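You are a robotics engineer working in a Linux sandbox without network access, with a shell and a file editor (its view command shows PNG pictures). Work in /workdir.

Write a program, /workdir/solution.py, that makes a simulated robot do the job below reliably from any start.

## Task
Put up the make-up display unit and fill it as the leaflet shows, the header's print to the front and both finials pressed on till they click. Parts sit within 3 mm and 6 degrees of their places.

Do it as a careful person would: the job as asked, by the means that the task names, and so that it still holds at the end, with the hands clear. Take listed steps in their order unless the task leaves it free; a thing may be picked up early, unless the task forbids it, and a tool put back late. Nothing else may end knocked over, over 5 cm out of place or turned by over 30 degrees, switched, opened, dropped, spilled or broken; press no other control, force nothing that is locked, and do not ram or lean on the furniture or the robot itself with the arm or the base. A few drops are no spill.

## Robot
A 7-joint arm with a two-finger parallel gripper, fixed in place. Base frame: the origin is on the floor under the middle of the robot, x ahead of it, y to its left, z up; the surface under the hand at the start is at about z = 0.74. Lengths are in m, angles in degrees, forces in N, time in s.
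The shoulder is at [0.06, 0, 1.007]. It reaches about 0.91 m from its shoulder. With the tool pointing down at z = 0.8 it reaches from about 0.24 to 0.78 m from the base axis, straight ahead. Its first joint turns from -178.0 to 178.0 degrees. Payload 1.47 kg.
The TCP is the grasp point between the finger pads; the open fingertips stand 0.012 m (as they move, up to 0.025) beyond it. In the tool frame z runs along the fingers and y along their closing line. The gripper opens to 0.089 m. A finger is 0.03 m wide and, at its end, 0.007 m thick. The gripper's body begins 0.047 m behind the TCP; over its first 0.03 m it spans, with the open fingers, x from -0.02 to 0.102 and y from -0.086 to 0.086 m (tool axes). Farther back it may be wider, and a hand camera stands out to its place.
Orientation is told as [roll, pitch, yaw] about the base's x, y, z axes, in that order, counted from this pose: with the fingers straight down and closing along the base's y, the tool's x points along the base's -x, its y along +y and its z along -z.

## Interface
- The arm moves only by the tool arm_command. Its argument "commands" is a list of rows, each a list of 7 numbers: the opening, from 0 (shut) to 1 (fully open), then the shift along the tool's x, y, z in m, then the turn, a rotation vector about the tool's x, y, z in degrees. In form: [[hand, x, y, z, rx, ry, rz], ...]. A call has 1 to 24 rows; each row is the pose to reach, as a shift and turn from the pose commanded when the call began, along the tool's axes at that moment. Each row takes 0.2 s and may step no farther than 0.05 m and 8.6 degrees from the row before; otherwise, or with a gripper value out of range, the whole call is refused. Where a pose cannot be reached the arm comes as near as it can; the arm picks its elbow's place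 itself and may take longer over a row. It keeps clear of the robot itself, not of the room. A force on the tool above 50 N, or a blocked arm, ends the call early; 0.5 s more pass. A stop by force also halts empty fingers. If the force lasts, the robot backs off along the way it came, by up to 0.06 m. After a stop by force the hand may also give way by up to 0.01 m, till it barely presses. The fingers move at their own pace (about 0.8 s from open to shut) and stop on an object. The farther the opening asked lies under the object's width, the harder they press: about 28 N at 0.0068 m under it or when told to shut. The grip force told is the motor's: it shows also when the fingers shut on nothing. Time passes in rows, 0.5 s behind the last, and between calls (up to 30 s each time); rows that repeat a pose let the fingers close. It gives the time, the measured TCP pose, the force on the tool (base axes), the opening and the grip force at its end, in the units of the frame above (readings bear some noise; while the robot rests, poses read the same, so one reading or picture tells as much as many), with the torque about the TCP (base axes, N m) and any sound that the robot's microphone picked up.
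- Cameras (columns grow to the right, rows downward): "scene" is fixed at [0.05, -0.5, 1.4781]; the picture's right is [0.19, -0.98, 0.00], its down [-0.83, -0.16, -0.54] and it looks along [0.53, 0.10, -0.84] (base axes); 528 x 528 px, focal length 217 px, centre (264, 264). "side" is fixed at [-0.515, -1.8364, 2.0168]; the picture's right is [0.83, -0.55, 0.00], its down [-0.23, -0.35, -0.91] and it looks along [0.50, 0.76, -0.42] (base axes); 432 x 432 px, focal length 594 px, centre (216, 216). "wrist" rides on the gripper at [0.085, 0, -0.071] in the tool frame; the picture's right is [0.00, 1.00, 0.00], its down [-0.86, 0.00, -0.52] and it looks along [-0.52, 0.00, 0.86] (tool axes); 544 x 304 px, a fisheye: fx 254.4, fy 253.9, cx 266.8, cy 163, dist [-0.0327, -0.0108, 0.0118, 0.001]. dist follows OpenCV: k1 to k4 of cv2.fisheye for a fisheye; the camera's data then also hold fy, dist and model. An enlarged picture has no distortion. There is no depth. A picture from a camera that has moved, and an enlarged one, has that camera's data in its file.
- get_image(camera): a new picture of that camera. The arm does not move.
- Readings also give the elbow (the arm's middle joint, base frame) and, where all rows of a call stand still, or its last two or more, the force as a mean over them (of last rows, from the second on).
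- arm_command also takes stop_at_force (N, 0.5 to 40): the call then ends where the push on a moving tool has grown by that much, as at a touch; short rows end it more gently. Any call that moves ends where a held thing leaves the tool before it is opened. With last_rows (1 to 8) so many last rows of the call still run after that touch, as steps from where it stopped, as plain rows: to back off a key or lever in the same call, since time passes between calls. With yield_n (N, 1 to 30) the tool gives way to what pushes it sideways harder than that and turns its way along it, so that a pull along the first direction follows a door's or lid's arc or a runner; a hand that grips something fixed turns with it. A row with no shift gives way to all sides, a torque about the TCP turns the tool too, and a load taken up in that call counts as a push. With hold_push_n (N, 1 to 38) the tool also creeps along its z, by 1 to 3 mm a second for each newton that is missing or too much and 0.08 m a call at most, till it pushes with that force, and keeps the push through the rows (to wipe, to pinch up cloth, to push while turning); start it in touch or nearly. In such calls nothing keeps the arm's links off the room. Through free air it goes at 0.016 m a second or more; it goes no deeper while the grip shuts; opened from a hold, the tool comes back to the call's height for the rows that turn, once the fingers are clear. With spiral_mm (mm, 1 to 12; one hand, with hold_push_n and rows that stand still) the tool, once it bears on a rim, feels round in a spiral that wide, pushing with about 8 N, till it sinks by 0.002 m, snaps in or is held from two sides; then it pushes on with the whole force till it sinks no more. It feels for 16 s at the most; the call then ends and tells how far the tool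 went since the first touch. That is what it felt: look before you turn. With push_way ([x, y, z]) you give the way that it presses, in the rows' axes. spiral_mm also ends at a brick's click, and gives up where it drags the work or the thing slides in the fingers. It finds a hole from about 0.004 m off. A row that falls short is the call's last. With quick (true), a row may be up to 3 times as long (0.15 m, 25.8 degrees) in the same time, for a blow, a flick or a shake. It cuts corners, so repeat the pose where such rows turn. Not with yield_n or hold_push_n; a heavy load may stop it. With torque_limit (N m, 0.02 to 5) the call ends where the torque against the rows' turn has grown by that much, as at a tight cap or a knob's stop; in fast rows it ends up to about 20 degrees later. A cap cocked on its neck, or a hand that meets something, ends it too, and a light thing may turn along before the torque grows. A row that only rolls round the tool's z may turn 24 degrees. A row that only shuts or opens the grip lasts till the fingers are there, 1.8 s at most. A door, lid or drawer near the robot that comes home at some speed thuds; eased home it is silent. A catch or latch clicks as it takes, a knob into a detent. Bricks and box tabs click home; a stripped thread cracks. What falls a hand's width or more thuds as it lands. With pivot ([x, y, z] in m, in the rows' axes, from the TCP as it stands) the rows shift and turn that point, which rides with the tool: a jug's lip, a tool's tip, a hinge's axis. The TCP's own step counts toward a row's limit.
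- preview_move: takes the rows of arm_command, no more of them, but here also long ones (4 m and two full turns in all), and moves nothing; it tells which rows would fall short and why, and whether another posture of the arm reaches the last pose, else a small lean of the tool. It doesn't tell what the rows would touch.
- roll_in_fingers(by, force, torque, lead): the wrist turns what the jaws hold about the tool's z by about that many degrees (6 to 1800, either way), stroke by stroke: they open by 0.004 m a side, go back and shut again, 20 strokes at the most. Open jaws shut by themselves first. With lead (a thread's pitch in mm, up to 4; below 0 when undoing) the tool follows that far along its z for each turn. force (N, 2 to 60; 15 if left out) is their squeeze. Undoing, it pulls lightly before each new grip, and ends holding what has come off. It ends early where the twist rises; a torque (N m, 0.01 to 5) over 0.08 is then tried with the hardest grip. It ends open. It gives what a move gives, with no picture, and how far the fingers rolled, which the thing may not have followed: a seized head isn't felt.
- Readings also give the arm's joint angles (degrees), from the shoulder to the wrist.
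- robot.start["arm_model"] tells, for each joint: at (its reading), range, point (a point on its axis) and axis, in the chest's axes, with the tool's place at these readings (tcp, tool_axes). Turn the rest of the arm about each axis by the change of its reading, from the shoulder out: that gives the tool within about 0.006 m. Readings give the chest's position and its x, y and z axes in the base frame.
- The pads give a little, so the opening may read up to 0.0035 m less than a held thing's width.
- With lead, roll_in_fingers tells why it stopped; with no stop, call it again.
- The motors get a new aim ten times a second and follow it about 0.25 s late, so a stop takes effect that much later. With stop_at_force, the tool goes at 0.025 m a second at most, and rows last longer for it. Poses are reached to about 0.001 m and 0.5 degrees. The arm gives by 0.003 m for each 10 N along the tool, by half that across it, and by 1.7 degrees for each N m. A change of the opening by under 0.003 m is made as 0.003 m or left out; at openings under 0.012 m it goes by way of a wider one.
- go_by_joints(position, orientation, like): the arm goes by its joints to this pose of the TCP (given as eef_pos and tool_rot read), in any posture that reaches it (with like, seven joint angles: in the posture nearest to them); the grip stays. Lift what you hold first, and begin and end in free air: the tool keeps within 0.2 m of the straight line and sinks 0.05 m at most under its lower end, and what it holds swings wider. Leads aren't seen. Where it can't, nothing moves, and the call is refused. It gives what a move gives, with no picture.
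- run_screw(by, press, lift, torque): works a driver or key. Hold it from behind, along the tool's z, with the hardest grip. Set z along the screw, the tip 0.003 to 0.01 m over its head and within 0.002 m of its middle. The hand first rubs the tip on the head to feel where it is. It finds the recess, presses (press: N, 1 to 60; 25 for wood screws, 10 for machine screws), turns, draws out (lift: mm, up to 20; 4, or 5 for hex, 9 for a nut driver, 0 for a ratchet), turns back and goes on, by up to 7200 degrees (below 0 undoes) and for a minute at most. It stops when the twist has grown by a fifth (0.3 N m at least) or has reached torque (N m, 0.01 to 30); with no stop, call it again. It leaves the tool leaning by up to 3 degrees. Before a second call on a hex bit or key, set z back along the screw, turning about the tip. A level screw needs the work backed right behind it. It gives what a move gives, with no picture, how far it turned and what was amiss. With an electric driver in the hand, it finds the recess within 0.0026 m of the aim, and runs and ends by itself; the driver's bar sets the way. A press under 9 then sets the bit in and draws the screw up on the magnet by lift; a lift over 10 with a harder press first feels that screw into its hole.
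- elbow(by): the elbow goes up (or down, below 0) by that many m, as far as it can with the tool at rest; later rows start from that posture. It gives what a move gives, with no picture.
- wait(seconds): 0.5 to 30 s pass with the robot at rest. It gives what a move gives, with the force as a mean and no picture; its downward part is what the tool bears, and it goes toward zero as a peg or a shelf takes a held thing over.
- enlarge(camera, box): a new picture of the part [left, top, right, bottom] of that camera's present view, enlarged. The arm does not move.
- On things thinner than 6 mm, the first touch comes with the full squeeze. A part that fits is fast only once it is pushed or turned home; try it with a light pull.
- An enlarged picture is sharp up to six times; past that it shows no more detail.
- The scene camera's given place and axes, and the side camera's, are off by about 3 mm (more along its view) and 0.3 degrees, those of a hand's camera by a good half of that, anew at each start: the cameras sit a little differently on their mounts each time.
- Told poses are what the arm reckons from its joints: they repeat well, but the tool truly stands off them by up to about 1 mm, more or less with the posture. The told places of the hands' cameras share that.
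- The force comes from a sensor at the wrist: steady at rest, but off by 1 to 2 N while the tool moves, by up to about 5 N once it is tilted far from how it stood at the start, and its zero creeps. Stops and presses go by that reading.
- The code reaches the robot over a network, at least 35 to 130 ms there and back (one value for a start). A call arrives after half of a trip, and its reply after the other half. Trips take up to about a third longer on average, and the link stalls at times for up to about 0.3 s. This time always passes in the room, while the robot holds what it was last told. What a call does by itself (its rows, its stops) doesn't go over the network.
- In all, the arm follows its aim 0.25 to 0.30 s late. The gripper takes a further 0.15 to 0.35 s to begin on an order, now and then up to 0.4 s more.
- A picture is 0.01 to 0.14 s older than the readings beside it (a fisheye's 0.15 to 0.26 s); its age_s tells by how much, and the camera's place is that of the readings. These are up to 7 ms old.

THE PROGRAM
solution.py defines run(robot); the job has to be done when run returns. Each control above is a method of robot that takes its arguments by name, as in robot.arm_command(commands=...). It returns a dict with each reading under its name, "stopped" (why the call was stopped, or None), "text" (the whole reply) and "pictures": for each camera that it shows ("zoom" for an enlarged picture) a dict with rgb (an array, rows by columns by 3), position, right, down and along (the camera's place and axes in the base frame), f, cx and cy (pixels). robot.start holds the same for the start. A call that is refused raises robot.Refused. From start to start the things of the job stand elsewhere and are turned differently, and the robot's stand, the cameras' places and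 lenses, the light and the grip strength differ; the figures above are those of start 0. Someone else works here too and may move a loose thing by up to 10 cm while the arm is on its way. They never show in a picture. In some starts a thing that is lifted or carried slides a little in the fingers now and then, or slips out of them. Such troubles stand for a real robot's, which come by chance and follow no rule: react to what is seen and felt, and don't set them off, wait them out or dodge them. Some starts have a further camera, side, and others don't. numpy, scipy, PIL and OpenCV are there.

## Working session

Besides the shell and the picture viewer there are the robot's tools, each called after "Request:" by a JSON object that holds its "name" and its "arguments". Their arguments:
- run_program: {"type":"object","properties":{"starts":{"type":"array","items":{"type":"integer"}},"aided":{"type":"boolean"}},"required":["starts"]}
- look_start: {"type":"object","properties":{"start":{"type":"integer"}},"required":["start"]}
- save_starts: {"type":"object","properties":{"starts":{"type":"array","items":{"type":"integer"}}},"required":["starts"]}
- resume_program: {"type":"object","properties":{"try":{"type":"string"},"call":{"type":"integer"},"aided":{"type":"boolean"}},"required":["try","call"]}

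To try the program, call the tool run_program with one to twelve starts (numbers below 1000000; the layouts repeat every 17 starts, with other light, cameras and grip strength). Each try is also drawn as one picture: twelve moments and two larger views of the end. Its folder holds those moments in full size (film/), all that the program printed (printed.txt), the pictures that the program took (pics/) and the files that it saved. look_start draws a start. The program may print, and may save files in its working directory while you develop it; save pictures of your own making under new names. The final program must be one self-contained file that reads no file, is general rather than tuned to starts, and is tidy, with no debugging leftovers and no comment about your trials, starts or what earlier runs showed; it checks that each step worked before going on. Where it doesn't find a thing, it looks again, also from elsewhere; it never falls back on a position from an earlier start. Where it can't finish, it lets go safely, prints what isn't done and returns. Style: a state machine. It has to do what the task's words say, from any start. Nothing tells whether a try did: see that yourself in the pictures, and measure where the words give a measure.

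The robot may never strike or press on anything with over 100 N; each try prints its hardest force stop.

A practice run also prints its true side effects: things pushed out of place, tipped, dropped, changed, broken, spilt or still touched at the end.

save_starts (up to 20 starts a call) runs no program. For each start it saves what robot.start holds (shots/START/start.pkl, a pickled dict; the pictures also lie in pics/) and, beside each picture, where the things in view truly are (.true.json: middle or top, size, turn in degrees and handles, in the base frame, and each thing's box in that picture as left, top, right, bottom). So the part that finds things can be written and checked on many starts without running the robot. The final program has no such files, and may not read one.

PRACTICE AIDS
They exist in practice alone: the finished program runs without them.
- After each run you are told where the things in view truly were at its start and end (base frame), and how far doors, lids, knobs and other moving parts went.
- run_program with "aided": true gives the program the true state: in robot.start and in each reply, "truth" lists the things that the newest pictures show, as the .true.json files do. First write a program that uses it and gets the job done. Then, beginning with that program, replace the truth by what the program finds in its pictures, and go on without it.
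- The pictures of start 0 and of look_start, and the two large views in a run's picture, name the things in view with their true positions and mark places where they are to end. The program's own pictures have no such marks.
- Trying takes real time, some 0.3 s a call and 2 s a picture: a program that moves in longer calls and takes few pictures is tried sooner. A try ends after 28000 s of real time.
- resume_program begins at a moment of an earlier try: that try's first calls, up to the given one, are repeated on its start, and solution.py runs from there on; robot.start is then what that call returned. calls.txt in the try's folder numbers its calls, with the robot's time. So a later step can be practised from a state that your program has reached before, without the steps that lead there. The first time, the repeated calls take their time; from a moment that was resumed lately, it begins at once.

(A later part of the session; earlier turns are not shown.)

```bash
cd /workdir; ls; ls src dev runs; wc -l src/*.py dev/*.py; cat src/10_geometry.py src/20_shapes.py
```

```text
crop.py
dev
pics
runs
shots
solution.py
src
start0
truth_all.txt
v
dev:
calib.py
calib2.py
calib3.py
collect_closeups.py
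collect_run.py
common.py
det.py
evi.py
fin.py
grid.py
lib0.py
lib1.py
mos.py
mount0.pkl
ortho.py
stats.py

runs:
002_start0
003_start0
004_start0
005_start4
005_start5
005_start8
006_start0
007_start0
007_start1
007_start2
007_start3
007_start4
007_start5
007_start6
007_start7
007_start8
008_start10
008_start11
008_start12
008_start13
008_start14
008_start15
008_start16
008_start9

src:
10_geometry.py
20_shapes.py
25_parts.py
30_view.py
40_find.py
   93 src/10_geometry.py
  160 src/20_shapes.py
  116 src/25_parts.py
  226 src/30_view.py
  274 src/40_find.py
   58 dev/calib.py
   48 dev/calib2.py
   37 dev/calib3.py
   92 dev/collect_closeups.py
   14 dev/collect_run.py
   32 dev/common.py
   22 dev/det.py
    7 dev/evi.py
   12 dev/fin.py
   20 dev/grid.py
   79 dev/lib0.py
   71 dev/lib1.py
    8 dev/mos.py
   12 dev/ortho.py
   33 dev/stats.py
 1414 total
"""Puts up the make-up display unit and fills it as the leaflet shows.

Every thing on the table has a shape model. Things are found by colour in
several pictures of the wrist camera and placed exactly by fitting the model's
edges. Grasps and routes are planned against those models, and a state machine
takes the parts through the leaflet's steps, checking each one by eye.
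"""
from collections import namedtuple

import cv2
import numpy as np
from scipy import ndimage
from scipy.spatial.transform import Rotation

# ------------------------------------------------------------------ geometry
# Poses are 4 x 4 matrices, lengths are in m, angles in degrees.

MM = 0.001
X, Y, Z = np.eye(3)


def unit(v):
    v = np.asarray(v, float)
    return v / np.maximum(np.linalg.norm(v, axis=-1, keepdims=True), 1e-12)


def dot(a, b):
    return np.sum(a * b, axis=-1)


def pose(place=(0, 0, 0), axes=None):
    place = np.asarray(place, float)
    axes = np.eye(3) if axes is None else np.asarray(axes, float)
    out = np.zeros(np.broadcast_shapes(place.shape[:-1], axes.shape[:-2]) + (4, 4))
    out[..., :3, :3], out[..., :3, 3], out[..., 3, 3] = axes, place, 1
    return out


def turn(vector):
    """The pose that turns by a rotation vector."""
    return pose(axes=Rotation.from_rotvec(vector, degrees=True).as_matrix())


def turn_of(frame):
    return Rotation.from_matrix(frame[..., :3, :3]).as_rotvec(degrees=True)


def inverse(frame):
    axes = np.swapaxes(frame[..., :3, :3], -1, -2)
    return pose(-np.einsum("...ij,...j->...i", axes, frame[..., :3, 3]), axes)


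def apply(frame, points):
    """Points (n, 3) carried by one pose, or by each of several."""
    return points @ np.swapaxes(frame[..., :3, :3], -1, -2) + frame[..., None, :3, 3]


def place_of(frame):
    return frame[..., :3, 3]


def shifted(frame, by):
    return pose(by) @ frame


def heading(angle):
    angle = np.radians(angle)
    return np.stack([np.cos(angle), np.sin(angle), 0 * angle], axis=-1)


def bearing(v):
    return np.degrees(np.arctan2(v[..., 1], v[..., 0]))


def angle_between(a, b):
    return np.degrees(np.arccos(np.clip(dot(unit(a), unit(b)), -1, 1)))


def swing(a, b):
    """The shortest turn that takes direction a to direction b."""
    return unit(np.cross(a, b)) * angle_between(a, b)[..., None]


def apart(a, b):
    """How far two poses lie apart: (distance, angle)."""
    return (np.linalg.norm(place_of(a) - place_of(b), axis=-1),
            np.linalg.norm(turn_of(inverse(a) @ b), axis=-1))


def spread(half, step):
    """Evenly spread values inside -half..half, about one step apart."""
    count = max(1, int(round(2 * half / step + 0.01)))
    return ((np.arange(count) + 0.5) / count * 2 - 1) * half


# -------------------------------------------------------------------- shapes

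Solid = namedtuple("Solid", "centre half round bevel paint")
Skin = namedtuple("Skin", "points normals paints")
OWN = "own"  # stands for the paint that tells one thing of a kind from the others


def corners(solid):
    flat = heading(np.arange(0, 360, 30))[:, :2] if solid.round else [[1, 1], [1, -1], [-1, -1], [-1, 1]]
    return solid.centre + solid.half * np.vstack([np.c_[flat, np.full(len(flat), z)] for z in (-1, 1)])


class Shape:
    """Solids and edges of a thing, given in mm. Its origin is mid-foot, z is up."""

    def __init__(self, kind, step, symmetry):
        self.kind, self.step = kind, step * MM
        self.symmetry = symmetry  # equal turns about z; 0 for a round thing
        self.solids, self.tubes, self._edges = [], [], []

    def _edge(self, points, tangents, first, second, bevel, weight):
        """Edge points with the normals of the two faces that meet there."""
        self._edges.append(np.hstack([
            np.broadcast_to(a, (len(points), np.shape(a)[-1]))
            for a in (points, tangents, first, second, [bevel * MM], [weight])]))

    def line(self, middle, tangent, half, first, second, bevel=0.0, weight=1.0):
        points = np.multiply(middle, MM) + spread(half * MM, self.step)[:, None] * tangent
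        self._edge(points, tangent, first, second, bevel, weight)

    def ring(self, centre, radius, first, second, bevel=0.0, weight=1.0):
        """A level circle; the faces' normals are given as (outward, upward)."""
        out = heading(spread(180, np.degrees(self.step / (abs(radius) * MM))))
        self._edge((np.array(centre) + radius * out) * MM, np.cross(Z, out),
                   unit(first[0] * out + first[1] * Z), unit(second[0] * out + second[1] * Z),
                   bevel, weight)

    def frame(self, centre, size, first, second, bevel=0.0, weight=1.0, corner=1.5):
        """A level rectangle; the faces' normals are given as (outward, upward)."""
        for i, along in ((0, Y), (1, X)):
            for out in (np.eye(3)[i], -np.eye(3)[i]):
                self.line(np.array(centre) + out * size[i] / 2, along, size[1 - i] / 2 - corner,
                          unit(first[0] * out + first[1] * Z), unit(second[0] * out + second[1] * Z),
                          bevel, weight)

    def solid(self, size, span, paint=None, at=(0, 0), bevel=0.0, round=False):
        self.solids.append(Solid(np.array([*at, np.mean(span)]) * MM,
                                 np.array([*size, span[1] - span[0]]) * MM / 2,
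                                 round, bevel * MM, paint))

    def box(self, size, span, paint, at=(0, 0), bevel=0.5, corner=None, top=1.0, foot=0.5):
        corner = bevel if corner is None else corner
        self.solid(size, span, paint, at, corner)
        for sx in (-1, 1):
            for sy in (-1, 1):
                self.line([at[0] + sx * size[0] / 2, at[1] + sy * size[1] / 2, np.mean(span)], Z,
                          (span[1] - span[0]) / 2 - bevel - 0.5, sx * X, sy * Y, corner)
        for z, up, weight in ((span[1], 1, top), (span[0], -1, foot)):
            if weight:
                self.frame([*at, z], size, (1, 0), (0, up), bevel, weight, corner + 1)

    def cylinder(self, diameter, span, paint, bevel=0.5, top=1.0, foot=0.5):
        self.solid((diameter, diameter), span, paint, bevel=bevel, round=True)
        half = (span[1] - span[0]) / 2 - bevel
        self.tubes.append((diameter / 2 * MM, np.mean(span) * MM + spread(half * MM, self.step)))
        for z, up, weight in ((span[1], 1, top), (span[0], -1, foot)):
            if weight:
                self.ring([0, 0, z], diameter / 2, (1, 0), (0, up), bevel, weight)

    def done(self):
        self.edges = np.vstack(self._edges) if self._edges else np.zeros((0, 14))
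        self.centres = np.array([s.centre for s in self.solids])
        self.halves = np.array([s.half for s in self.solids])
        self.rounds = np.array([s.round for s in self.solids])
        self.bevels = np.array([s.bevel for s in self.solids])
        low, high = (self.centres - self.halves).min(0), (self.centres + self.halves).max(0)
        self.middle, self.radius = (low + high) / 2, np.linalg.norm(high - low) / 2
        self.height = high[2]
        self.corners = np.vstack([corners(s) for s in self.solids])
        self.skin = self._skin() if self._edges else None
        return self

    def _skin(self):
        """Patches of the surface: their middles, normals and paints.

        The normals' lengths go with the areas, so that a view sums them to about 1.
        """
        rng, parts = np.random.default_rng(0), []
        step = max(self.radius / 10, 5.5 * MM)
        for s in self.solids:
            ticks = [spread(h, step) for h in s.half]
            for i in (2,) if s.round else range(3):
                for sign in (-1, 1):
                    grid = np.stack(np.meshgrid(*ticks[:i], sign * s.half[i], *ticks[i + 1:]), -1).reshape(-1, 3)
                    grid += rng.uniform(-1, 1, grid.shape) * s.half / [len(t) for t in ticks] * (np.arange(3) != i)
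                    area = 4 * np.prod(s.half) / s.half[i] / len(grid)
                    grid = grid[np.hypot(*grid.T[:2]) < s.half[0]] if s.round else grid
                    parts.append((s.centre + grid, np.tile(sign * area * np.eye(3)[i], (len(grid), 1)), s.paint))
            for z in ticks[2] if s.round else ():
                out = heading(spread(180, 36) + rng.uniform(0, 36))
                area = 4 * np.pi * s.half[0] * s.half[2] / len(out) / len(ticks[2])
                parts.append((s.centre + s.half[0] * out + z * Z, area * out, s.paint))
        points, normals = (np.vstack([p[i] for p in parts]) for i in (0, 1))
        paints = np.array([p[2] or "" for p in parts for _ in p[0]])
        bare = self.distance(points + unit(normals) * 0.3 * MM) > 0
        return Skin(points[bare], 4 * normals[bare] / np.linalg.norm(normals[bare], axis=1).sum(), paints[bare])

    def outline(self, eye):
        """Edge points as seen from eye (own axes): points, tangents, weights."""
        points, tangents, first, second = np.split(self.edges[:, :12], 4, axis=1)
        bevel, weight = self.edges[:, 12:13], self.edges[:, 13]
        sight = unit(eye - points)
        facing = np.stack([dot(first, sight), dot(second, sight)])
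        crease = facing.min(0) > 0
        diagonal = unit(first + second)
        across = unit(np.cross(tangents, sight))
        across *= np.sign(dot(across, diagonal))[:, None]
        points = points + bevel * (np.where(crease[:, None], diagonal, across) - first - second)
        soft = crease & (dot(first, second) < 0.99)
        weight = weight * (facing.max(0) > 0.08)
        weight = np.where(soft, weight * (facing.min(0) > 0.15) * 0.5 / (1 + bevel[:, 0] / MM), weight)
        parts = [(points, tangents, weight)]
        for radius, heights in self.tubes:
            off = np.hypot(*eye[:2])
            for side in (-1, 1):
                out = heading(bearing(eye) + side * np.degrees(np.arccos(radius / max(off, radius))))
                parts.append((radius * out + heights[:, None] * Z, np.tile(Z, (len(heights), 1)),
                              np.full(len(heights), float(off > 0.15 * abs(eye[2])))))
        return [np.concatenate(column) for column in zip(*parts)]

    def blocks(self, eye, points, grow):
        """Which points (own axes) this shape hides from the eye."""
        start = (eye - self.centres)[:, None]
        way = points - eye + 1e-9
        half = self.halves[:, None] + grow
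        a, b = (-half - start) / way, (half - start) / way
        enter, leave = np.minimum(a, b), np.maximum(a, b)
        if self.rounds.any():
            k = self.rounds
            flat = dot(way[:, :2], way[:, :2])
            mid = -dot(start[k][..., :2], way[:, :2]) / flat
            room = mid ** 2 - (dot(start[k][..., :2], start[k][..., :2]) - half[k][..., 0] ** 2) / flat
            reach = np.where(room > 0, np.sqrt(np.abs(room)), -1.0)
            enter[k, :, :2], leave[k, :, :2] = (mid - reach)[..., None], (mid + reach)[..., None]
        enter, leave = enter.max(-1), leave.min(-1)
        return ((enter < leave) & (enter < 1) & (leave > 0)).any(0)

    def distance(self, points):
        """Distance of points (own axes) from the shape; below 0 inside it."""
        best = np.full(points.shape[:-1], np.inf, points.dtype)
        for s in self.solids:
            d = np.abs(points - s.centre.astype(points.dtype))
            if s.round:
                d = np.stack([np.hypot(d[..., 0], d[..., 1]), d[..., 2]], -1)
            d -= (s.half[1:] if s.round else s.half).astype(points.dtype)
            outside = np.maximum(d, 0)
            best = np.minimum(best, np.sqrt(dot(outside, outside)) + np.minimum(d.max(-1), 0))
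        return best
```

```bash
cd /workdir; cat src/25_parts.py src/30_view.py
```

```text
# ------------------------------------------------ the unit and what goes with it
# On the base, x runs from left to right as seen from the front, y to the back.

TABLE_Z = 0.74
TRAY_TOP, BAR_TOP, RAIL_TOP, POST_TOP, MAT_TOP = 24, 46, 32, 135, 8
RAIL_SLOT = (0, -4)
POCKETS = [(x, 0) for x in (-70, -42, -14, 14, 42, 70)]
BOTTLE_WELLS = [(-110, -4), (110, -4)]
POT_WELLS = [(x, -64) for x in (-90, -30, 30, 90)]
SOCKETS = [(-105, 68), (105, 68)]
POST_HOLDERS, HEADER_STAND = [(-100, 25), (100, 25)], (0, 97)  # on one of the mats
OUT, IN, UP = (1, 0), (-1, 0), (0, 1)


def base_shape():
    s = Shape("base", 6, 1)
    s.box((266, 50), (0, BAR_TOP), "black", at=(0, 70), bevel=0.7, corner=3)
    s.box((266, 140), (0, TRAY_TOP), "white", at=(0, -25), corner=5)
    for wells, radius in ((POT_WELLS, 19.3), (BOTTLE_WELLS, 15.3)):
        for well in wells:
            s.ring([*well, TRAY_TOP], radius, IN, UP)
    s.frame([*RAIL_SLOT, TRAY_TOP], (176.6, 36.6), IN, UP)
    for socket in SOCKETS:
        s.frame([*socket, BAR_TOP], (23.4, 19.4), IN, UP)
    return s.done()


def rail_shape():
    s = Shape("rail", 4, 2)
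    s.box((174.8, 35), (0, RAIL_TOP), "brass", bevel=0.6, corner=1.5)
    for pocket in POCKETS:
        s.frame([*pocket, RAIL_TOP], (20.7, 20.7), IN, UP)
    return s.done()


def lipstick_shape():
    s = Shape("lipstick", 3, 4)
    s.box((19, 19), (34, 74), OWN, bevel=1.5, foot=0)
    s.box((18.5, 18.5), (0, 34), "black", bevel=0.6, top=0)
    for z in (31, 35):
        s.frame([0, 0, z], (18.8, 18.8), OUT, OUT, weight=0.5, corner=2)
    return s.done()


def bottle_shape():
    s = Shape("bottle", 3, 0)
    s.cylinder(29, (0, 57.7), OWN, bevel=4.7, foot=0)
    s.ring([0, 0, 0], 14.5, OUT, (0, -1), 2, 0.5)
    s.cylinder(22.6, (57.7, 88), "black", bevel=2.3, foot=0)
    s.ring([0, 0, 60.6], 11.3, OUT, OUT, weight=0.5)
    return s.done()


def pot_shape():
    s = Shape("pot", 3, 0)
    s.cylinder(37, (12, 25), OWN, bevel=1.4, foot=0)
    s.cylinder(36.7, (0, 12), "black", bevel=1, top=0)
    s.ring([0, 0, 12], 18.4, OUT, OUT, weight=0.5)
    return s.done()


def post_shape():
    s = Shape("post", 3, 2)
    s.solid((22, 18), (0, POST_TOP), "brass")
    s.frame([0, 0, 0], (22, 18), OUT, (0, -1), 0.5, 0.5)
    for sx in (-1, 1):
        for sy in (-1, 1):
            s.line([sx * 11, sy * 9, POST_TOP / 2], Z, 66, sx * X, sy * Y, 0.5)
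            s.line([sx * 11, sy * 2.7, 87], Z, 46, sx * X, -sy * Y, 0.3, 0.5)
            s.line([sx * 11, sy * 5.9, POST_TOP], Y, 2.4, sx * X, Z, 0.4, 2)
            s.line([sx * 8, sy * 2.7, POST_TOP], X, 2.4, -sy * Y, Z, 0.3, 2)
        s.line([0, sx * 9, POST_TOP], X, 10, sx * Y, Z, 0.4, 2)
        s.line([sx * 5, 0, POST_TOP], Y, 2.4, sx * X, Z, 0.3)
    s.cylinder(6, (POST_TOP, 141), None, bevel=1.2, foot=0)
    return s.done()


def header_shape():
    """The print is on the face that looks along -y."""
    s = Shape("header", 4, 1)
    s.box((197.6, 4), (0, 100), "card", bevel=0.3)
    return s.done()


def finial_shape():
    s = Shape("finial", 2.5, 0)
    s.cylinder(24.5, (0, 14.4), "spot", bevel=0.3, top=0)
    s.solid((16, 16), (14.4, 20.5), "spot", round=True)
    s.ring([0, 0, 14.4], 12.25, OUT, (0.76, 0.65))
    s.ring([0, 0, 19.5], 7.9, (0.76, 0.65), (0.25, 1), weight=0.6)
    return s.done()


def mat_shape(with_holders):
    """One of the two mats carries the holders of the posts and the header."""
    s = Shape("mat", 10, 1 if with_holders else 2)
    s.box((270, 230), (0, MAT_TOP), "mat", bevel=1, corner=2)
    if with_holders:
        s.solid((207, 15), (MAT_TOP, 30), at=HEADER_STAND)
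        for holder in POST_HOLDERS:
            s.solid((31, 27), (MAT_TOP, 18), at=holder)
    return s.done()


def leaflet_shape():
    s = Shape("leaflet", 12, 1)
    s.box((420, 1), (0, 297), "print", bevel=0)
    return s.done()


SHAPES = {s.kind: s for s in (base_shape(), rail_shape(), lipstick_shape(), bottle_shape(), pot_shape(),
                              post_shape(), header_shape(), finial_shape(), mat_shape(False),
                              leaflet_shape())}
HOLDER_MAT = mat_shape(True)


# ------------------------------------------------------- the hand and its eye

FULL_OPENING = 0.089
CAMERA_MOUNT = pose([0.0851, 0.0006, -0.0704],
                    np.column_stack([Y, unit([-0.856, 0, -0.517]), unit([-0.517, 0, 0.856])]))


def fingertip(opening):
    """How far the fingertips stand beyond the TCP at this opening."""
    return np.sqrt(0.056 ** 2 - (opening / 2 - 0.0085) ** 2) - 0.031


def hand_shape(opening, with_camera=True):
    hand = Shape("hand", 5, 1)
    h, t = opening / 2 / MM, fingertip(opening) / MM

    def block(x, y, z):
        hand.solid((x[1] - x[0], abs(y[1] - y[0])), z, at=(np.mean(x), np.mean(y)))

    for s in (-1, 1):
        block((-15.5, 15.5), (s * h, s * (h + 7.3)), (t - 40, t - 2))
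        block((-13.5, 13.5), (s * h, s * (h + 7.3)), (t - 10, t))
        block((-9, 9), (s * (h + 7), s * (h + 13.5)), (t - 42, t - 8))
        block((-14.5, 14.5), (s * (h + 2), s * (h + 18)), (-60, t - 39))
        block((-10, 10), (s * (h + 10), s * (h + 32)), (-70, t - 47))
        block((-8, 8), (s * (h + 20), s * min(h + 51, 87)), (-80, t - 60))
    block((-24, 31), (-52, 52), (-65, -47))
    if with_camera:
        block((-31, 34), (-52, 52), (-100, -65))
        block((-40, 40), (-50, 50), (-300, -100))
        block((-53, -30), (-18, 18), (-122, -82))
        block((73, 109), (-17, 17), (-98, -64))
        block((35, 85), (-10, 10), (-122, -85))
    return hand.done()


class View:
    """A picture of the wrist camera, with the tool's pose when it was taken."""

    def __init__(self, picture, opening, mount):
        self.rgb = picture["rgb"]
        self.focal = np.array([picture["f"], picture.get("fy", picture["f"])])
        self.centre = np.array([picture["cx"], picture["cy"]]) - 0.5
        self.fisheye = [float(k) for k in picture["dist"]] if picture.get("model") == "fisheye" else None
        axes = np.column_stack([picture["right"], picture["down"], picture["along"]])
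        told = pose(picture["position"], Rotation.from_matrix(axes).as_matrix())
        self.tool = told @ inverse(CAMERA_MOUNT)
        self.camera = self.tool @ mount
        self.hand = hand_shape(opening, with_camera=False)
        self.shade = cv2.GaussianBlur(np.log(self.rgb.astype(np.float32) + 40), (0, 0), 0.7)

    @property
    def eye(self):
        return place_of(self.camera)

    def project(self, points):
        p = (points - self.eye.astype(points.dtype)) @ self.camera[:3, :3].astype(points.dtype)
        if self.fisheye is None:
            scale = 1 / np.maximum(p[..., 2], 1e-4)
        else:
            r = np.hypot(p[..., 0], p[..., 1]) + 1e-9
            a = np.arctan2(r, p[..., 2])
            scale = a * self._bend(np.minimum(a, 1.5) ** 2) / r
        return self.centre.astype(p.dtype) + self.focal.astype(p.dtype) * p[..., :2] * scale[..., None]

    def _bend(self, square):
        k = self.fisheye
        return 1 + square * (k[0] + square * (k[1] + square * (k[2] + square * k[3])))

    def rays(self, pixels):
        p = (pixels - self.centre) / self.focal
        if self.fisheye is None:
            ahead = np.ones(p.shape[:-1])
        else:
            bent = a = np.linalg.norm(p, axis=-1) + 1e-9
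            for _ in range(6):
                a = bent / self._bend(a ** 2)
            ahead = bent / np.tan(a)
        return unit(np.concatenate([p, ahead[..., None]], -1)) @ self.camera[:3, :3].T

    def inside(self, pixels, border=3):
        ok = ((pixels > border) & (pixels < np.array(self.rgb.shape[1::-1]) - 1 - border)).all(-1)
        if self.fisheye is not None:
            ok &= np.linalg.norm(pixels - self.centre, axis=-1) < self.focal[0]
        return ok

    def shows(self, points, radius):
        """Whether a ball around each point may reach into the picture."""
        size = 1.5 * self.focal[0] * radius / np.linalg.norm(points - self.eye, axis=-1)
        half = np.array(self.rgb.shape[1::-1]) / 2
        return (np.abs(self.project(points) - half) < half + size[..., None]).all(-1)

    def hidden(self, points, things, grow=0.0):
        """Which points the hand or one of the things hides."""
        out = np.zeros(len(points), bool)
        if not len(points):
            return out
        way = unit(points - self.eye)
        for shape, frame, margin in [(self.hand, self.tool, 1.5 * MM)] + [
                (t.shape, t.pose, grow) for t in things]:
            to = apply(frame, shape.middle[None])[0] - self.eye
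            near = ~out & (dot(to, to) - np.maximum(way @ to, 0) ** 2 < (shape.radius + 0.003) ** 2)
            if near.any():
                back = inverse(frame)
                out[near] = shape.blocks(apply(back, self.eye[None])[0], apply(back, points[near]), margin)
        return out

    def sample(self, image, pixels):
        flat = pixels.reshape(-1, 2).astype(np.float32)
        rows = -(-len(flat) // 1024)
        grid = np.resize(flat, (rows, 1024, 2))
        values = cv2.remap(image, grid, None, cv2.INTER_LINEAR, borderMode=cv2.BORDER_REPLICATE)
        return values.reshape(rows * 1024, -1)[:len(flat)].reshape(pixels.shape[:-1] + image.shape[2:])


class Thing:
    def __init__(self, name, shape, frame, paint=None):
        self.name, self.shape, self.pose, self.paint = name, shape, frame, paint

    def at(self, frame):
        return Thing(self.name, self.shape, frame, self.paint)

    @property
    def middle(self):
        return apply(self.pose, self.shape.middle[None])[0]

    @property
    def tilt(self):
        return float(angle_between(self.pose[:3, 2], Z))


# -------------------------------------------------------------- edge fitting

Match = namedtuple("Match", "index points normals offsets strength weight pixel")
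Fit = namedtuple("Fit", "thing share amount")  # the share of its visible edges found, and their amount


def visible_outline(view, thing, others):
    """Indices of the thing's outline points that this view shows."""
    points, _, weight = thing.shape.outline(apply(inverse(thing.pose), view.eye[None])[0])
    world = apply(thing.pose, points)
    index = np.flatnonzero((weight > 0) & view.inside(view.project(world)))
    lifted = world[index] + unit(view.eye - world[index]) * 2.5 * MM
    keep = ~view.hidden(lifted, others)
    back = inverse(thing.pose)
    keep &= ~thing.shape.blocks(apply(back, view.eye[None])[0], apply(back, lifted),
                                -0.3 * MM - 0.3 * thing.shape.bevels[:, None, None])
    return index[keep]


def match_edges(view, thing, index, reach):
    """Looks across each outline point for the picture's edge, up to reach away.

    Each match says that the point has to move by its offset along its normal.
    """
    points, tangents, weight = thing.shape.outline(apply(inverse(thing.pose), view.eye[None])[0])
    points, tangents = apply(thing.pose, points[index]), tangents[index] @ thing.pose[:3, :3].T
    normals = unit(np.cross(tangents, points - view.eye))
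    here = view.project(points)
    along = view.project(points + tangents * MM) - here
    across = unit(along)[:, ::-1] * [1, -1]
    gain = dot(view.project(points + normals * MM) - here, across) / MM
    across, gain = across * np.sign(gain)[:, None], np.maximum(np.abs(gain), 1.0)
    stride = np.maximum(reach * gain / 10, 0.5)
    steps = np.arange(-12, 13)
    slide = np.array([-1, 0, 1]) * min(thing.shape.step / 3, 1.5 * MM) / MM
    pixels = (here[:, None, None] + (stride[:, None] * steps)[..., None, None] * across[:, None, None]
              + slide[:, None] * along[:, None, None])
    profile = view.sample(view.shade, pixels).mean(2)
    change = np.linalg.norm(profile[:, 2:] - profile[:, :-2], axis=-1) / np.minimum(stride, 1.5)[:, None]
    before, middle, after = change[:, :-2], change[:, 1:-1], change[:, 2:]
    away = steps[2:-2] * stride[:, None] / np.maximum(reach * gain, 1.5)[:, None]
    merit = (middle >= before) * (middle >= after) * middle / (middle + 0.3) * np.exp(-1.2 * away ** 2)
    best = merit.argmax(1)
    rows = np.arange(len(best))
    a, b, c = before[rows, best], middle[rows, best], after[rows, best]
    shift = steps[2:-2][best] + np.clip(0.5 * (a - c) / np.minimum(a - 2 * b + c, -1e-6), -0.5, 0.5)
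    strength = (merit[rows, best] > 0) * b ** 2 / (b ** 2 + 0.09 ** 2)
    return Match(index, points, normals, shift * stride / gain, strength, weight[index], 1 / gain)


def match_weights(match, scale):
    scale = np.maximum(scale, 0.7 * match.pixel)
    return (match.weight * match.strength / (1 + (match.offsets / scale) ** 2) ** 2
            / ((0.3 * MM) ** 2 + (0.6 * match.pixel) ** 2))


def nudged(frame, step, about):
    """The pose after a shift step[:3] and a turn step[3:] (radians) about a point."""
    return pose(about + step[:3]) @ turn(np.degrees(step[3:])) @ pose(-about) @ frame


def edge_equations(match, about, scale):
    """Rows and weights of the least-squares step for a shift and a turn."""
    rows = np.hstack([match.normals, np.cross(match.points - about, match.normals)])
    return rows, match_weights(match, scale) * min(1.0, 30 / max(match.weight.sum(), 1))


def fit(thing, views, others, reach, slack, axes=np.eye(3)):
    """Moves a thing onto its edges in the pictures.

    slack holds how far its present pose may be off, along (mm) and about
    (degrees) the given axes.
    """
    start = thing
    frame = np.kron(np.eye(2), axes)
    prior = frame @ np.diag(1 / np.r_[np.multiply(slack[:3], MM), np.radians(slack[3:])] ** 2) @ frame.T
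    reaches = [r for r in reach * 0.7 ** np.arange(8) if r > MM] + [MM, MM]
    for count, reach in enumerate(reaches):
        if count % 3 == 0:
            shown = [(view, visible_outline(view, thing, others)) for view in views]
        matches = [match_edges(view, thing, index, reach) for view, index in shown if len(index) > 3]
        if not matches:
            return Fit(start, 0.0, 0.0)
        drift = np.r_[thing.middle - start.middle, np.radians(turn_of(thing.pose @ inverse(start.pose)))]
        left, right = prior.copy(), -prior @ drift
        for match in matches:
            rows, weights = edge_equations(match, thing.middle, reach / 2)
            left += rows.T @ (rows * weights[:, None])
            right += rows.T @ (weights * match.offsets)
        thing = thing.at(nudged(thing.pose, np.linalg.solve(left, right), thing.middle))
    found = sum(m.weight @ (m.strength / (1 + (m.offsets / np.maximum(0.5 * MM, 0.6 * m.pixel)) ** 4))
                for m in matches)
    return Fit(thing, found / (sum(m.weight.sum() for m in matches) + 3), sum(m.weight.sum() for m in matches))
```

```bash
cd /workdir; cat src/40_find.py; cat dev/common.py dev/det.py
```

```text
# ------------------------------------------------------------ finding things

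# hue and its half range; saturation and brightness ranges, the table's grey being 1
PAINTS = {
    "beige": (25, 6, 0.20, 0.42, 0.70, 1.9), "pink": (332, 9, 0.30, 0.58, 0.70, 1.9),
    "orange": (18, 6, 0.58, 0.92, 0.80, 1.9), "red": (355, 7, 0.50, 0.90, 0.50, 1.6),
    "purple": (267, 9, 0.43, 0.72, 0.45, 1.5), "brown": (13, 6, 0.25, 0.62, 0.30, 0.9),
    "light": (34, 8, 0.17, 0.35, 0.55, 1.6), "dark": (20, 7, 0.27, 0.62, 0.30, 1.0),
    "gold": (41, 6, 0.52, 0.88, 0.75, 1.9), "teal": (180, 10, 0.36, 0.85, 0.50, 1.5),
    "brass": (46, 15, 0.19, 0.62, 0.22, 1.9), "card": (352, 16, 0.09, 0.26, 0.65, 1.9),
    "cloth": (260, 14, 0.16, 0.40, 0.30, 1.6), "mat": (203, 22, 0.10, 0.34, 0.30, 0.85),
    "floor": (33, 9, 0.33, 0.66, 0.65, 1.8),
    "black": (0, 180, -1.0, 0.10, -1.0, 0.40), "white": (0, 180, -1.0, 0.10, 1.10, 9.0),
    "table": (0, 180, -1.0, 0.08, 0.50, 1.40), "glare": (0, 180, -1.0, 0.25, 1.45, 9.0),
}
TELLING = {"black": 0.7}  # shadows look black too
STANCES = [(0, 1.0), (90, 0.9), (20, 0.8), (70, 0.8), (180, 0.6)]  # tilts to try, and their odds
AREA = np.array([[0.25, -0.70], [0.95, 0.66]])  # the part of the table that is searched
LEAFLET_LEAN = 35
GOOD_FIT, SURE_FIT = 0.33, 0.45  # shares of a thing's edges that have to be found


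def table_grey(views):
    """The colour that the camera gives to the table's grey."""
    greys = []
    for view in views:
        pixels = view.rgb[::4, ::4].reshape(-1, 3).astype(float) + 1
        top = pixels.max(1)
        greys.append(np.median(pixels[(pixels.min(1) > 0.7 * top) & (top > 0.8 * np.median(top))], axis=0))
    return np.median(greys, axis=0)


def within(value, low, high, soft):
    return np.clip(np.minimum(value - low, high - value) / soft + 1, 0, 1)


class Colours:
    """Tells how much each pixel of a view looks like a paint, and which are accounted for."""

    def __init__(self, view, grey):
        self.view, self._likeness, self._votes = view, {}, {}
        smooth = cv2.GaussianBlur(view.rgb.astype(np.float32), (0, 0), 0.6 if view.fisheye else 1.0)
        self.hsv = cv2.cvtColor(smooth / grey.astype(np.float32), cv2.COLOR_RGB2HSV)
        self.grid = np.moveaxis(np.indices(view.rgb.shape[:2], np.float32)[::-1], 0, -1)
        self.free = view.inside(self.grid).astype(np.float32)
        self.cover(Thing("hand", view.hand, view.tool))

    def keep_to(self, table):
        """Leaves out the floor, which has the colour of brass."""
        rays = self.view.rays(self.grid)
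        spots = self.view.eye + rays * (TABLE_Z - self.view.eye[2]) / np.minimum(rays[..., 2:], -0.01)
        beyond = ((spots[..., :2] < table[0] + 0.008) | (spots[..., :2] > table[1] - 0.008)).any(-1)
        self.free[beyond & (cv2.dilate(self.like("floor") + self.like("black"), np.ones((5, 5))) > 0.3)] = 0
        self._votes.clear()

    def cover(self, thing):
        """Leaves out what a known thing fills, unless other things may lie on it."""
        for solid in thing.shape.solids:
            if (thing.shape.kind, solid.paint) not in (("base", "white"), ("mat", "mat")):
                pixels = self.view.project(apply(thing.pose, corners(solid)))
                hull = cv2.convexHull(np.rint(np.clip(pixels, -5000, 5000)).astype(np.int32))
                cv2.fillConvexPoly(self.free, hull, 0)
        self._votes.clear()

    def window(self, angle):
        return np.ones((int(self.view.focal[0] * angle / 2) * 2 + 1,) * 2)

    def like(self, paint):
        if paint not in self._likeness:
            hue, saturation, value = np.moveaxis(self.hsv, -1, 0)
            if paint == "print":
                lines = cv2.morphologyEx(value, cv2.MORPH_BLACKHAT, np.ones((5, 5))) > 0.08 * value + 0.02
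                paper = cv2.dilate(self.like("table") + self.like("white"), np.ones((5, 5))) > 0.5
                likeness = cv2.morphologyEx(lines * paper * self.free, cv2.MORPH_CLOSE, self.window(0.14))
            elif paint == "spot":
                around = cv2.morphologyEx(value, cv2.MORPH_CLOSE, self.window(0.12))
                likeness = within(value / (around + 0.01), -1, 0.66, 0.1) * within(saturation, -1, 0.13, 0.05)
                likeness = cv2.morphologyEx(likeness * (value < 0.5), cv2.MORPH_CLOSE, self.window(0.025))
            else:
                middle, half, *ranges = PAINTS[paint]
                likeness = (within((hue - middle + 180) % 360 - 180, -half, half, 4)
                            * within(saturation, *ranges[:2], 0.05) * within(value, *ranges[2:], 0.08))
            self._likeness[paint] = likeness.astype(np.float16)
        return self._likeness[paint].astype(np.float32)

    def votes(self, paint):
        """For each pixel: 1 speaks for the paint, -1 against it. Glare and other parts say little."""
        if paint not in self._votes:
            like = self.like(paint)
            ground = np.maximum(self.like("table"), self.like("mat") * (paint != "mat"))
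            against = np.maximum(ground, 0.35 * (1 - self.like("glare")))
            self._votes[paint] = self.free * (like * TELLING.get(paint, 1) - (1 - like) * against)
        return self._votes[paint]


def colour_score(thing, frames, colours):
    """How well the pictures' colours bear out the thing at these poses.

    Gives the votes on the surface that the views would show, and how much
    that is, both counted in whole views of the thing.
    """
    points, normals, paints = thing.shape.skin
    frames = frames.astype(np.float32)
    middles = apply(frames, thing.shape.middle[None])[..., 0, :]
    score, seen = np.zeros((2,) + middles.shape[:-1])
    for paint in set(paints) - {""}:
        world = apply(frames, points[paints == paint].astype(np.float32))
        for c in colours:
            if not c.view.shows(middles, thing.shape.radius).any():
                continue
            sight = np.einsum("...i,...ij->...j", unit(c.view.eye - middles), frames[..., :3, :3])
            areas = np.maximum(sight @ normals[paints == paint].T, 0)
            pixels = c.view.project(world)
            score += dot(areas, c.view.sample(c.votes(thing.paint if paint == OWN else paint), pixels))
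            seen += dot(areas, c.view.sample(c.free, pixels))
    return score, seen


def paint_share(points, paint, colours):
    """In what share of the views that see them the points have this paint, and in how many."""
    agree, count = 0, 0
    for c in colours:
        pixels = c.view.project(points.astype(np.float32))
        agree = agree + c.view.sample(c.like(paint) * c.free, pixels)
        count = count + c.view.sample(c.free, pixels)
    return agree / np.maximum(count, 1), count


def seed_points(paint, top, colours, table, rng):
    """Points over the table that several views show in this paint, with weights."""
    heights = TABLE_Z + np.arange(0.006, top, 0.007)[:, None, None]
    found = []
    for c in colours:
        rays = c.view.rays(rng.permutation(c.grid[c.like(paint) * c.free > 0.6])[:800])
        points = c.view.eye + rays * (heights - c.view.eye[2]) / np.minimum(rays[:, 2:], -0.1)
        found.append(points.reshape(-1, 3))
    points = np.vstack(found)
    points = points[((points[:, :2] > table[0] - 0.02) & (points[:, :2] < table[1] + 0.02)).all(1)]
    if not len(points):
        return points, np.zeros(0)
    share, count = paint_share(points, paint, colours)
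    return points, np.maximum(share * count / (count + 1.5) - 0.35, 0) ** 2


def lowest(shape, frames):
    return apply(frames, shape.corners)[..., 2].min(-1)


def may_tumble(shape):
    return shape.kind not in ("base", "mat", "leaflet")


def random_poses(thing, tilt, seeds, rng):
    """Poses that rest on the ground with this tilt and have the first solid at the seeds."""
    shape, count = thing.shape, len(seeds)
    spin = 90 * rng.integers(4, size=(count, 1)) * may_tumble(shape)
    frames = turn(rng.uniform(0, 360, (count, 1)) * Z) @ turn(tilt * X) @ turn(spin * Z)
    anchor = shape.solids[0].centre + shape.solids[0].half * rng.uniform(-0.6, 0.6, (count, 3))
    place = seeds - np.einsum("nij,nj->ni", frames[:, :3, :3], anchor)
    place[:, 2] = TABLE_Z - lowest(shape, frames) + rng.integers(2, size=count) * MAT_TOP * MM * may_tumble(shape)
    return shifted(frames, place)


def distinct(shape, frames, scores, count):
    """The best poses, no two of which are about the same."""
    ends = apply(frames, shape.middle + np.array([Z, -Z, X * (shape.symmetry in (1, 2))]) * shape.radius)
    scores, picked = np.where(scores > 0.5 * scores.max(), scores, 0), []
    while len(picked) < count and scores.max() > 0:
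        picked.append(scores.argmax())
        scores[np.linalg.norm(ends - ends[picked[-1]], axis=-1).max(-1) < 0.4 * shape.radius] = 0
    return frames[picked]


def climb(thing, frames, colours, rng, free):
    """Jiggles each pose toward better colours; only free ones may tip or leave the ground."""
    shape, tries = thing.shape, 20
    for size in 0.7 ** np.arange(7):
        steps = rng.normal(size=(len(frames), tries, 6)) * size * (rng.random((len(frames), tries, 6)) < 0.6)
        steps[:, 0] = 0
        steps *= [0.15 * shape.radius] * 2 + [0.006] + [15 * free] * 2 + [15]
        middle = apply(frames, shape.middle[None])
        trials = (pose(middle + steps[..., :3]) @ turn(steps[..., 3:].reshape(-1, 3)).reshape(-1, tries, 4, 4)
                  @ pose(-middle) @ frames[:, None])
        rise = lowest(shape, trials) - TABLE_Z
        trials[..., 2, 3] += np.clip(rise, 0, 1 if free else MAT_TOP * MM * may_tumble(shape)) - rise
        scores = colour_score(thing, trials, colours)[0]
        frames = trials[np.arange(len(frames)), scores.argmax(1)]
    return frames, scores.max(1)


def edge_merit(result):
    return (result.share - 0.25) * result.amount


def fit_from_afar(thing, views, others):
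    """Edge fit from a rough pose; it tries the turns that colours can't tell apart."""
    shape = thing.shape
    views = [v for v in views if v.shows(thing.middle, shape.radius)]
    if not may_tumble(shape):
        return max((fit(thing, views, others, reach, (30, 30, 1, 0.3, 0.3, 10)) for reach in (0.006, 0.015)),
                   key=edge_merit)
    spins = {"lipstick": (0, 30, 60), "post": (0, 30, 60, 90, 120, 150)}.get(shape.kind, (0,))
    return max((fit(thing.at(thing.pose @ turn(a * Z)), views, others, 0.004, (6, 6, 4, 6, 6, 20))
                for a in spins), key=edge_merit)


def overlaps(thing, others):
    inner = apply(thing.pose, thing.shape.skin.points)
    return any((o.shape.distance(apply(inverse(o.pose), inner)) < 0.5 * MM).mean() > 0.3 for o in others
               if o.shape.kind == thing.shape.kind or o.shape.kind not in ("base", "rail", "mat"))


def rough_poses(thing, seeds, weights, colours, rng):
    """The poses that the colours bear out best, each with the odds of its stance."""
    shape, rough = thing.shape, []
    for tilt, odds in STANCES if may_tumble(shape) else [(-LEAFLET_LEAN * (shape.kind == "leaflet"), 1)]:
        frames = random_poses(thing, tilt, seeds[rng.choice(len(seeds), 400, p=weights / weights.sum())], rng)
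        frames = distinct(shape, frames, colour_score(thing, frames, colours)[0], 5)
        if len(frames):
            frames, scores = climb(thing, frames, colours, rng, free=may_tumble(shape) and tilt % 90 > 0)
            rough += [(odds * colour_score(thing, frame, colours)[0], odds, frame)
                      for frame in distinct(shape, frames, scores, 3)]
    rough.sort(key=lambda entry: -entry[0])
    return [(odds, frame) for score, odds, frame in rough[:6] if score > 0.6 * rough[0][0]]


def merit(result, colours, others):
    """How well edges and colours together bear out a fit; 0 if they don't."""
    score, seen = colour_score(result.thing, result.thing.pose, colours)
    if LOG: print('   ',result.thing.name,result.thing.paint,'col %.2f/%.1f edge %.2f/%.0f'%(score,seen,result.share,result.amount),result.thing.middle.round(3),'tilt %.0f'%result.thing.tilt)
    if result.thing.shape.kind == "leaflet":
        return score * (0.5 + result.share) * (score > 0.4 * seen)
    if result.share < GOOD_FIT or score < 0.1 * seen or overlaps(result.thing, others):
        return 0
    return (score + 0.5) * edge_merit(result)


def search(thing, colours, others, table, rng):
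    """Looks for a thing whose place is unknown; gives its fit, or None."""
    shape = thing.shape
    seeds, weights = seed_points(thing.paint or shape.solids[0].paint,
                                 shape.height + 0.05 * may_tumble(shape), colours, table, rng)
    views = [c.view for c in colours if c.view.fisheye is None]
    best, best_merit, tried = None, 0, [o for o in others if o.shape.kind == shape.kind]
    for _ in range(4):
        for other in tried:
            weights *= np.where(other.shape.distance(apply(inverse(other.pose), seeds)) < 0.008, 0.05, 1)
        if not weights.any() or (best and best.share > SURE_FIT):
            break
        tried = []
        for odds, frame in rough_poses(thing, seeds, weights, colours, rng):
            result = fit_from_afar(thing.at(frame), views, others)
            tried.append(result.thing)
            value = odds * merit(result, colours, others)
            if value > best_merit:
                best, best_merit = result, value
    return best
LOG=False


def table_extent(colours):
    """The corners of the table's top, as far as it lies in the searched area."""
    axes = [np.arange(low, high, 0.005) for low, high in AREA.T]
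    grid = np.stack([*np.meshgrid(*axes, indexing="ij"), np.full([len(a) for a in axes], TABLE_Z)], -1)
    wood, seen = paint_share(grid, "floor", colours)
    spans, strip = [], abs(axes[1]) < 0.4
    for i, ticks in enumerate(axes):
        floor = np.compress(strip, wood > 0.4, 1 - i).sum(1 - i) / (np.compress(strip, seen > 0, 1 - i).sum(1 - i) + 1)
        runs = ndimage.label(floor < (0.15, 0.4)[i])[0]
        strip = runs == np.bincount(runs[runs > 0]).argmax()
        spans.append(ticks[strip][[0, -1]])
    return np.array(spans).T
import pickle,glob,os,sys,time,json
_g=globals()
for f in sorted(glob.glob('/workdir/src/*.py')): exec(compile(open(f).read(),f,'exec'),_g)
np.set_printoptions(precision=4,suppress=True,linewidth=200)
def overlay(view,things,others=(),scale=1,reach=None):
    im=cv2.resize(view.rgb,None,fx=scale,fy=scale,interpolation=cv2.INTER_CUBIC).copy()
    for t in things:
        idx=visible_outline(view,t,[o for o in list(things)+list(others) if o is not t])
        if not len(idx): continue
        m=match_edges(view,t,idx,reach or 0.001)
        for p,w,s,o,px in zip(view.project(m.points),m.weight,m.strength,m.offsets,m.pixel):
            good=s>0.3 and abs(o)<max(0.0006,px)
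            cv2.circle(im,tuple(int(round(x*16)) for x in (p+0.5)*scale-0.5),int(12*max(1,scale*0.7)),(0,255,0) if good else (255,0,0),-1,cv2.LINE_AA,4)
    return im
def sheet(ims,path,cols=3):
    H=max(i.shape[0] for i in ims); W=max(i.shape[1] for i in ims); rows=-(-len(ims)//cols)
    M=np.zeros((H*rows,W*min(cols,len(ims)),3),np.uint8)
    for j,i in enumerate(ims): M[H*(j//cols):H*(j//cols)+i.shape[0],W*(j%cols):W*(j%cols)+i.shape[1]]=i
    cv2.imwrite(path,M[...,::-1])
def load_survey(s,kinds='z',mount=None):
    f=sorted(glob.glob(f'/workdir/runs/00[78]_start{s}/out.pkl'))[-1]
    o=pickle.load(open(f,'rb'))[0]
    tr={}
    for c in o.values():
        for t in c['truth'] or []: tr[(t['name'],tuple(t['centre']))]=t
    return [View(o[f'{k}{j}'],0.0888,CAMERA_MOUNT if mount is None else mount) for k in kinds for j in range(8)],list(tr.values())
def truth_things(tr):
    out=[]
    for t in tr:
        n=t['name']; kind={'tester unit base':'base','lipstick rail':'rail','grooved post':'post'}.get(n,n.split()[-1]); paint=n.split()[0] if kind in('lipstick','pot','bottle') else None
        sh=SHAPES[kind]; th=Thing(n,sh,pose(t['centre'])@turn([0,0,t['yaw']])@pose([0,0,-sh.height/2]),paint); th.t=t; out.append(th)
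    return out
exec(open('/workdir/dev/common.py').read())
ims=[]
for s in map(int,sys.argv[1].split(',')):
    vs,tr=load_survey(s,'zw'); th=truth_things(tr); t0=time.time()
    g=table_grey(vs); cols=[Colours(v,g) for v in vs]; table=table_extent(cols); rng=np.random.default_rng(1); [c.keep_to(table) for c in cols]
    want=[('base',None),('leaflet',None),('mat',None),('mat',None),('rail',None),('post',None),('post',None)]+[('pot',p) for p in('pink','gold','teal','purple')]+[('bottle',p) for p in('light','dark')]+[('lipstick',p) for p in('pink','orange','red','purple','beige','brown')]+[('finial',None)]*2
    known=[]; line=[]
    for kind,paint in want:
        t1=time.time(); LOG=kind in os.environ.get('LOG','')
        r=search(Thing(kind,SHAPES[kind],np.eye(4),paint),cols,known,table,rng)
        if time.time()-t1>4: line.append(f'[{kind} {time.time()-t1:.0f}s]')
        if r is None: line.append(f'**MISS {kind} {paint}'); continue
        f,e,_=r; c=np.divide(*colour_score(f,f.pose,cols)); known.append(f)
        for co in cols: co.cover(f)
        m=[t for t in th if t.shape.kind==kind and t.paint==paint]; note=''
        if m:
            t=min(m,key=lambda t:np.linalg.norm(t.middle-f.middle)); d=np.linalg.norm(np.array(t.t['centre'])-f.middle)*1000
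            if d>5.5 or abs(f.tilt-t.t['tilt'])>4: note=f'**BAD d{d:.0f} tilt {f.tilt:.0f}/{t.t["tilt"]}'
        if note or not m or e<0.45: line.append(f'{paint or ""}{kind} {e:.2f}/{c:.2f}'+note+(f' t{f.tilt:.0f} z{(f.pose[2,3]-.74)*1000:.0f}' if kind in('finial','header') else ''))
    print(s,'%.0fs'%(time.time()-t0),table.ravel().round(2),'; '.join(line))
    if len(sys.argv)>2: ims+=[overlay(vs[int(j)],known) for j in sys.argv[2].split(',')]
if ims: sheet(ims,'/workdir/v/a.png')
```

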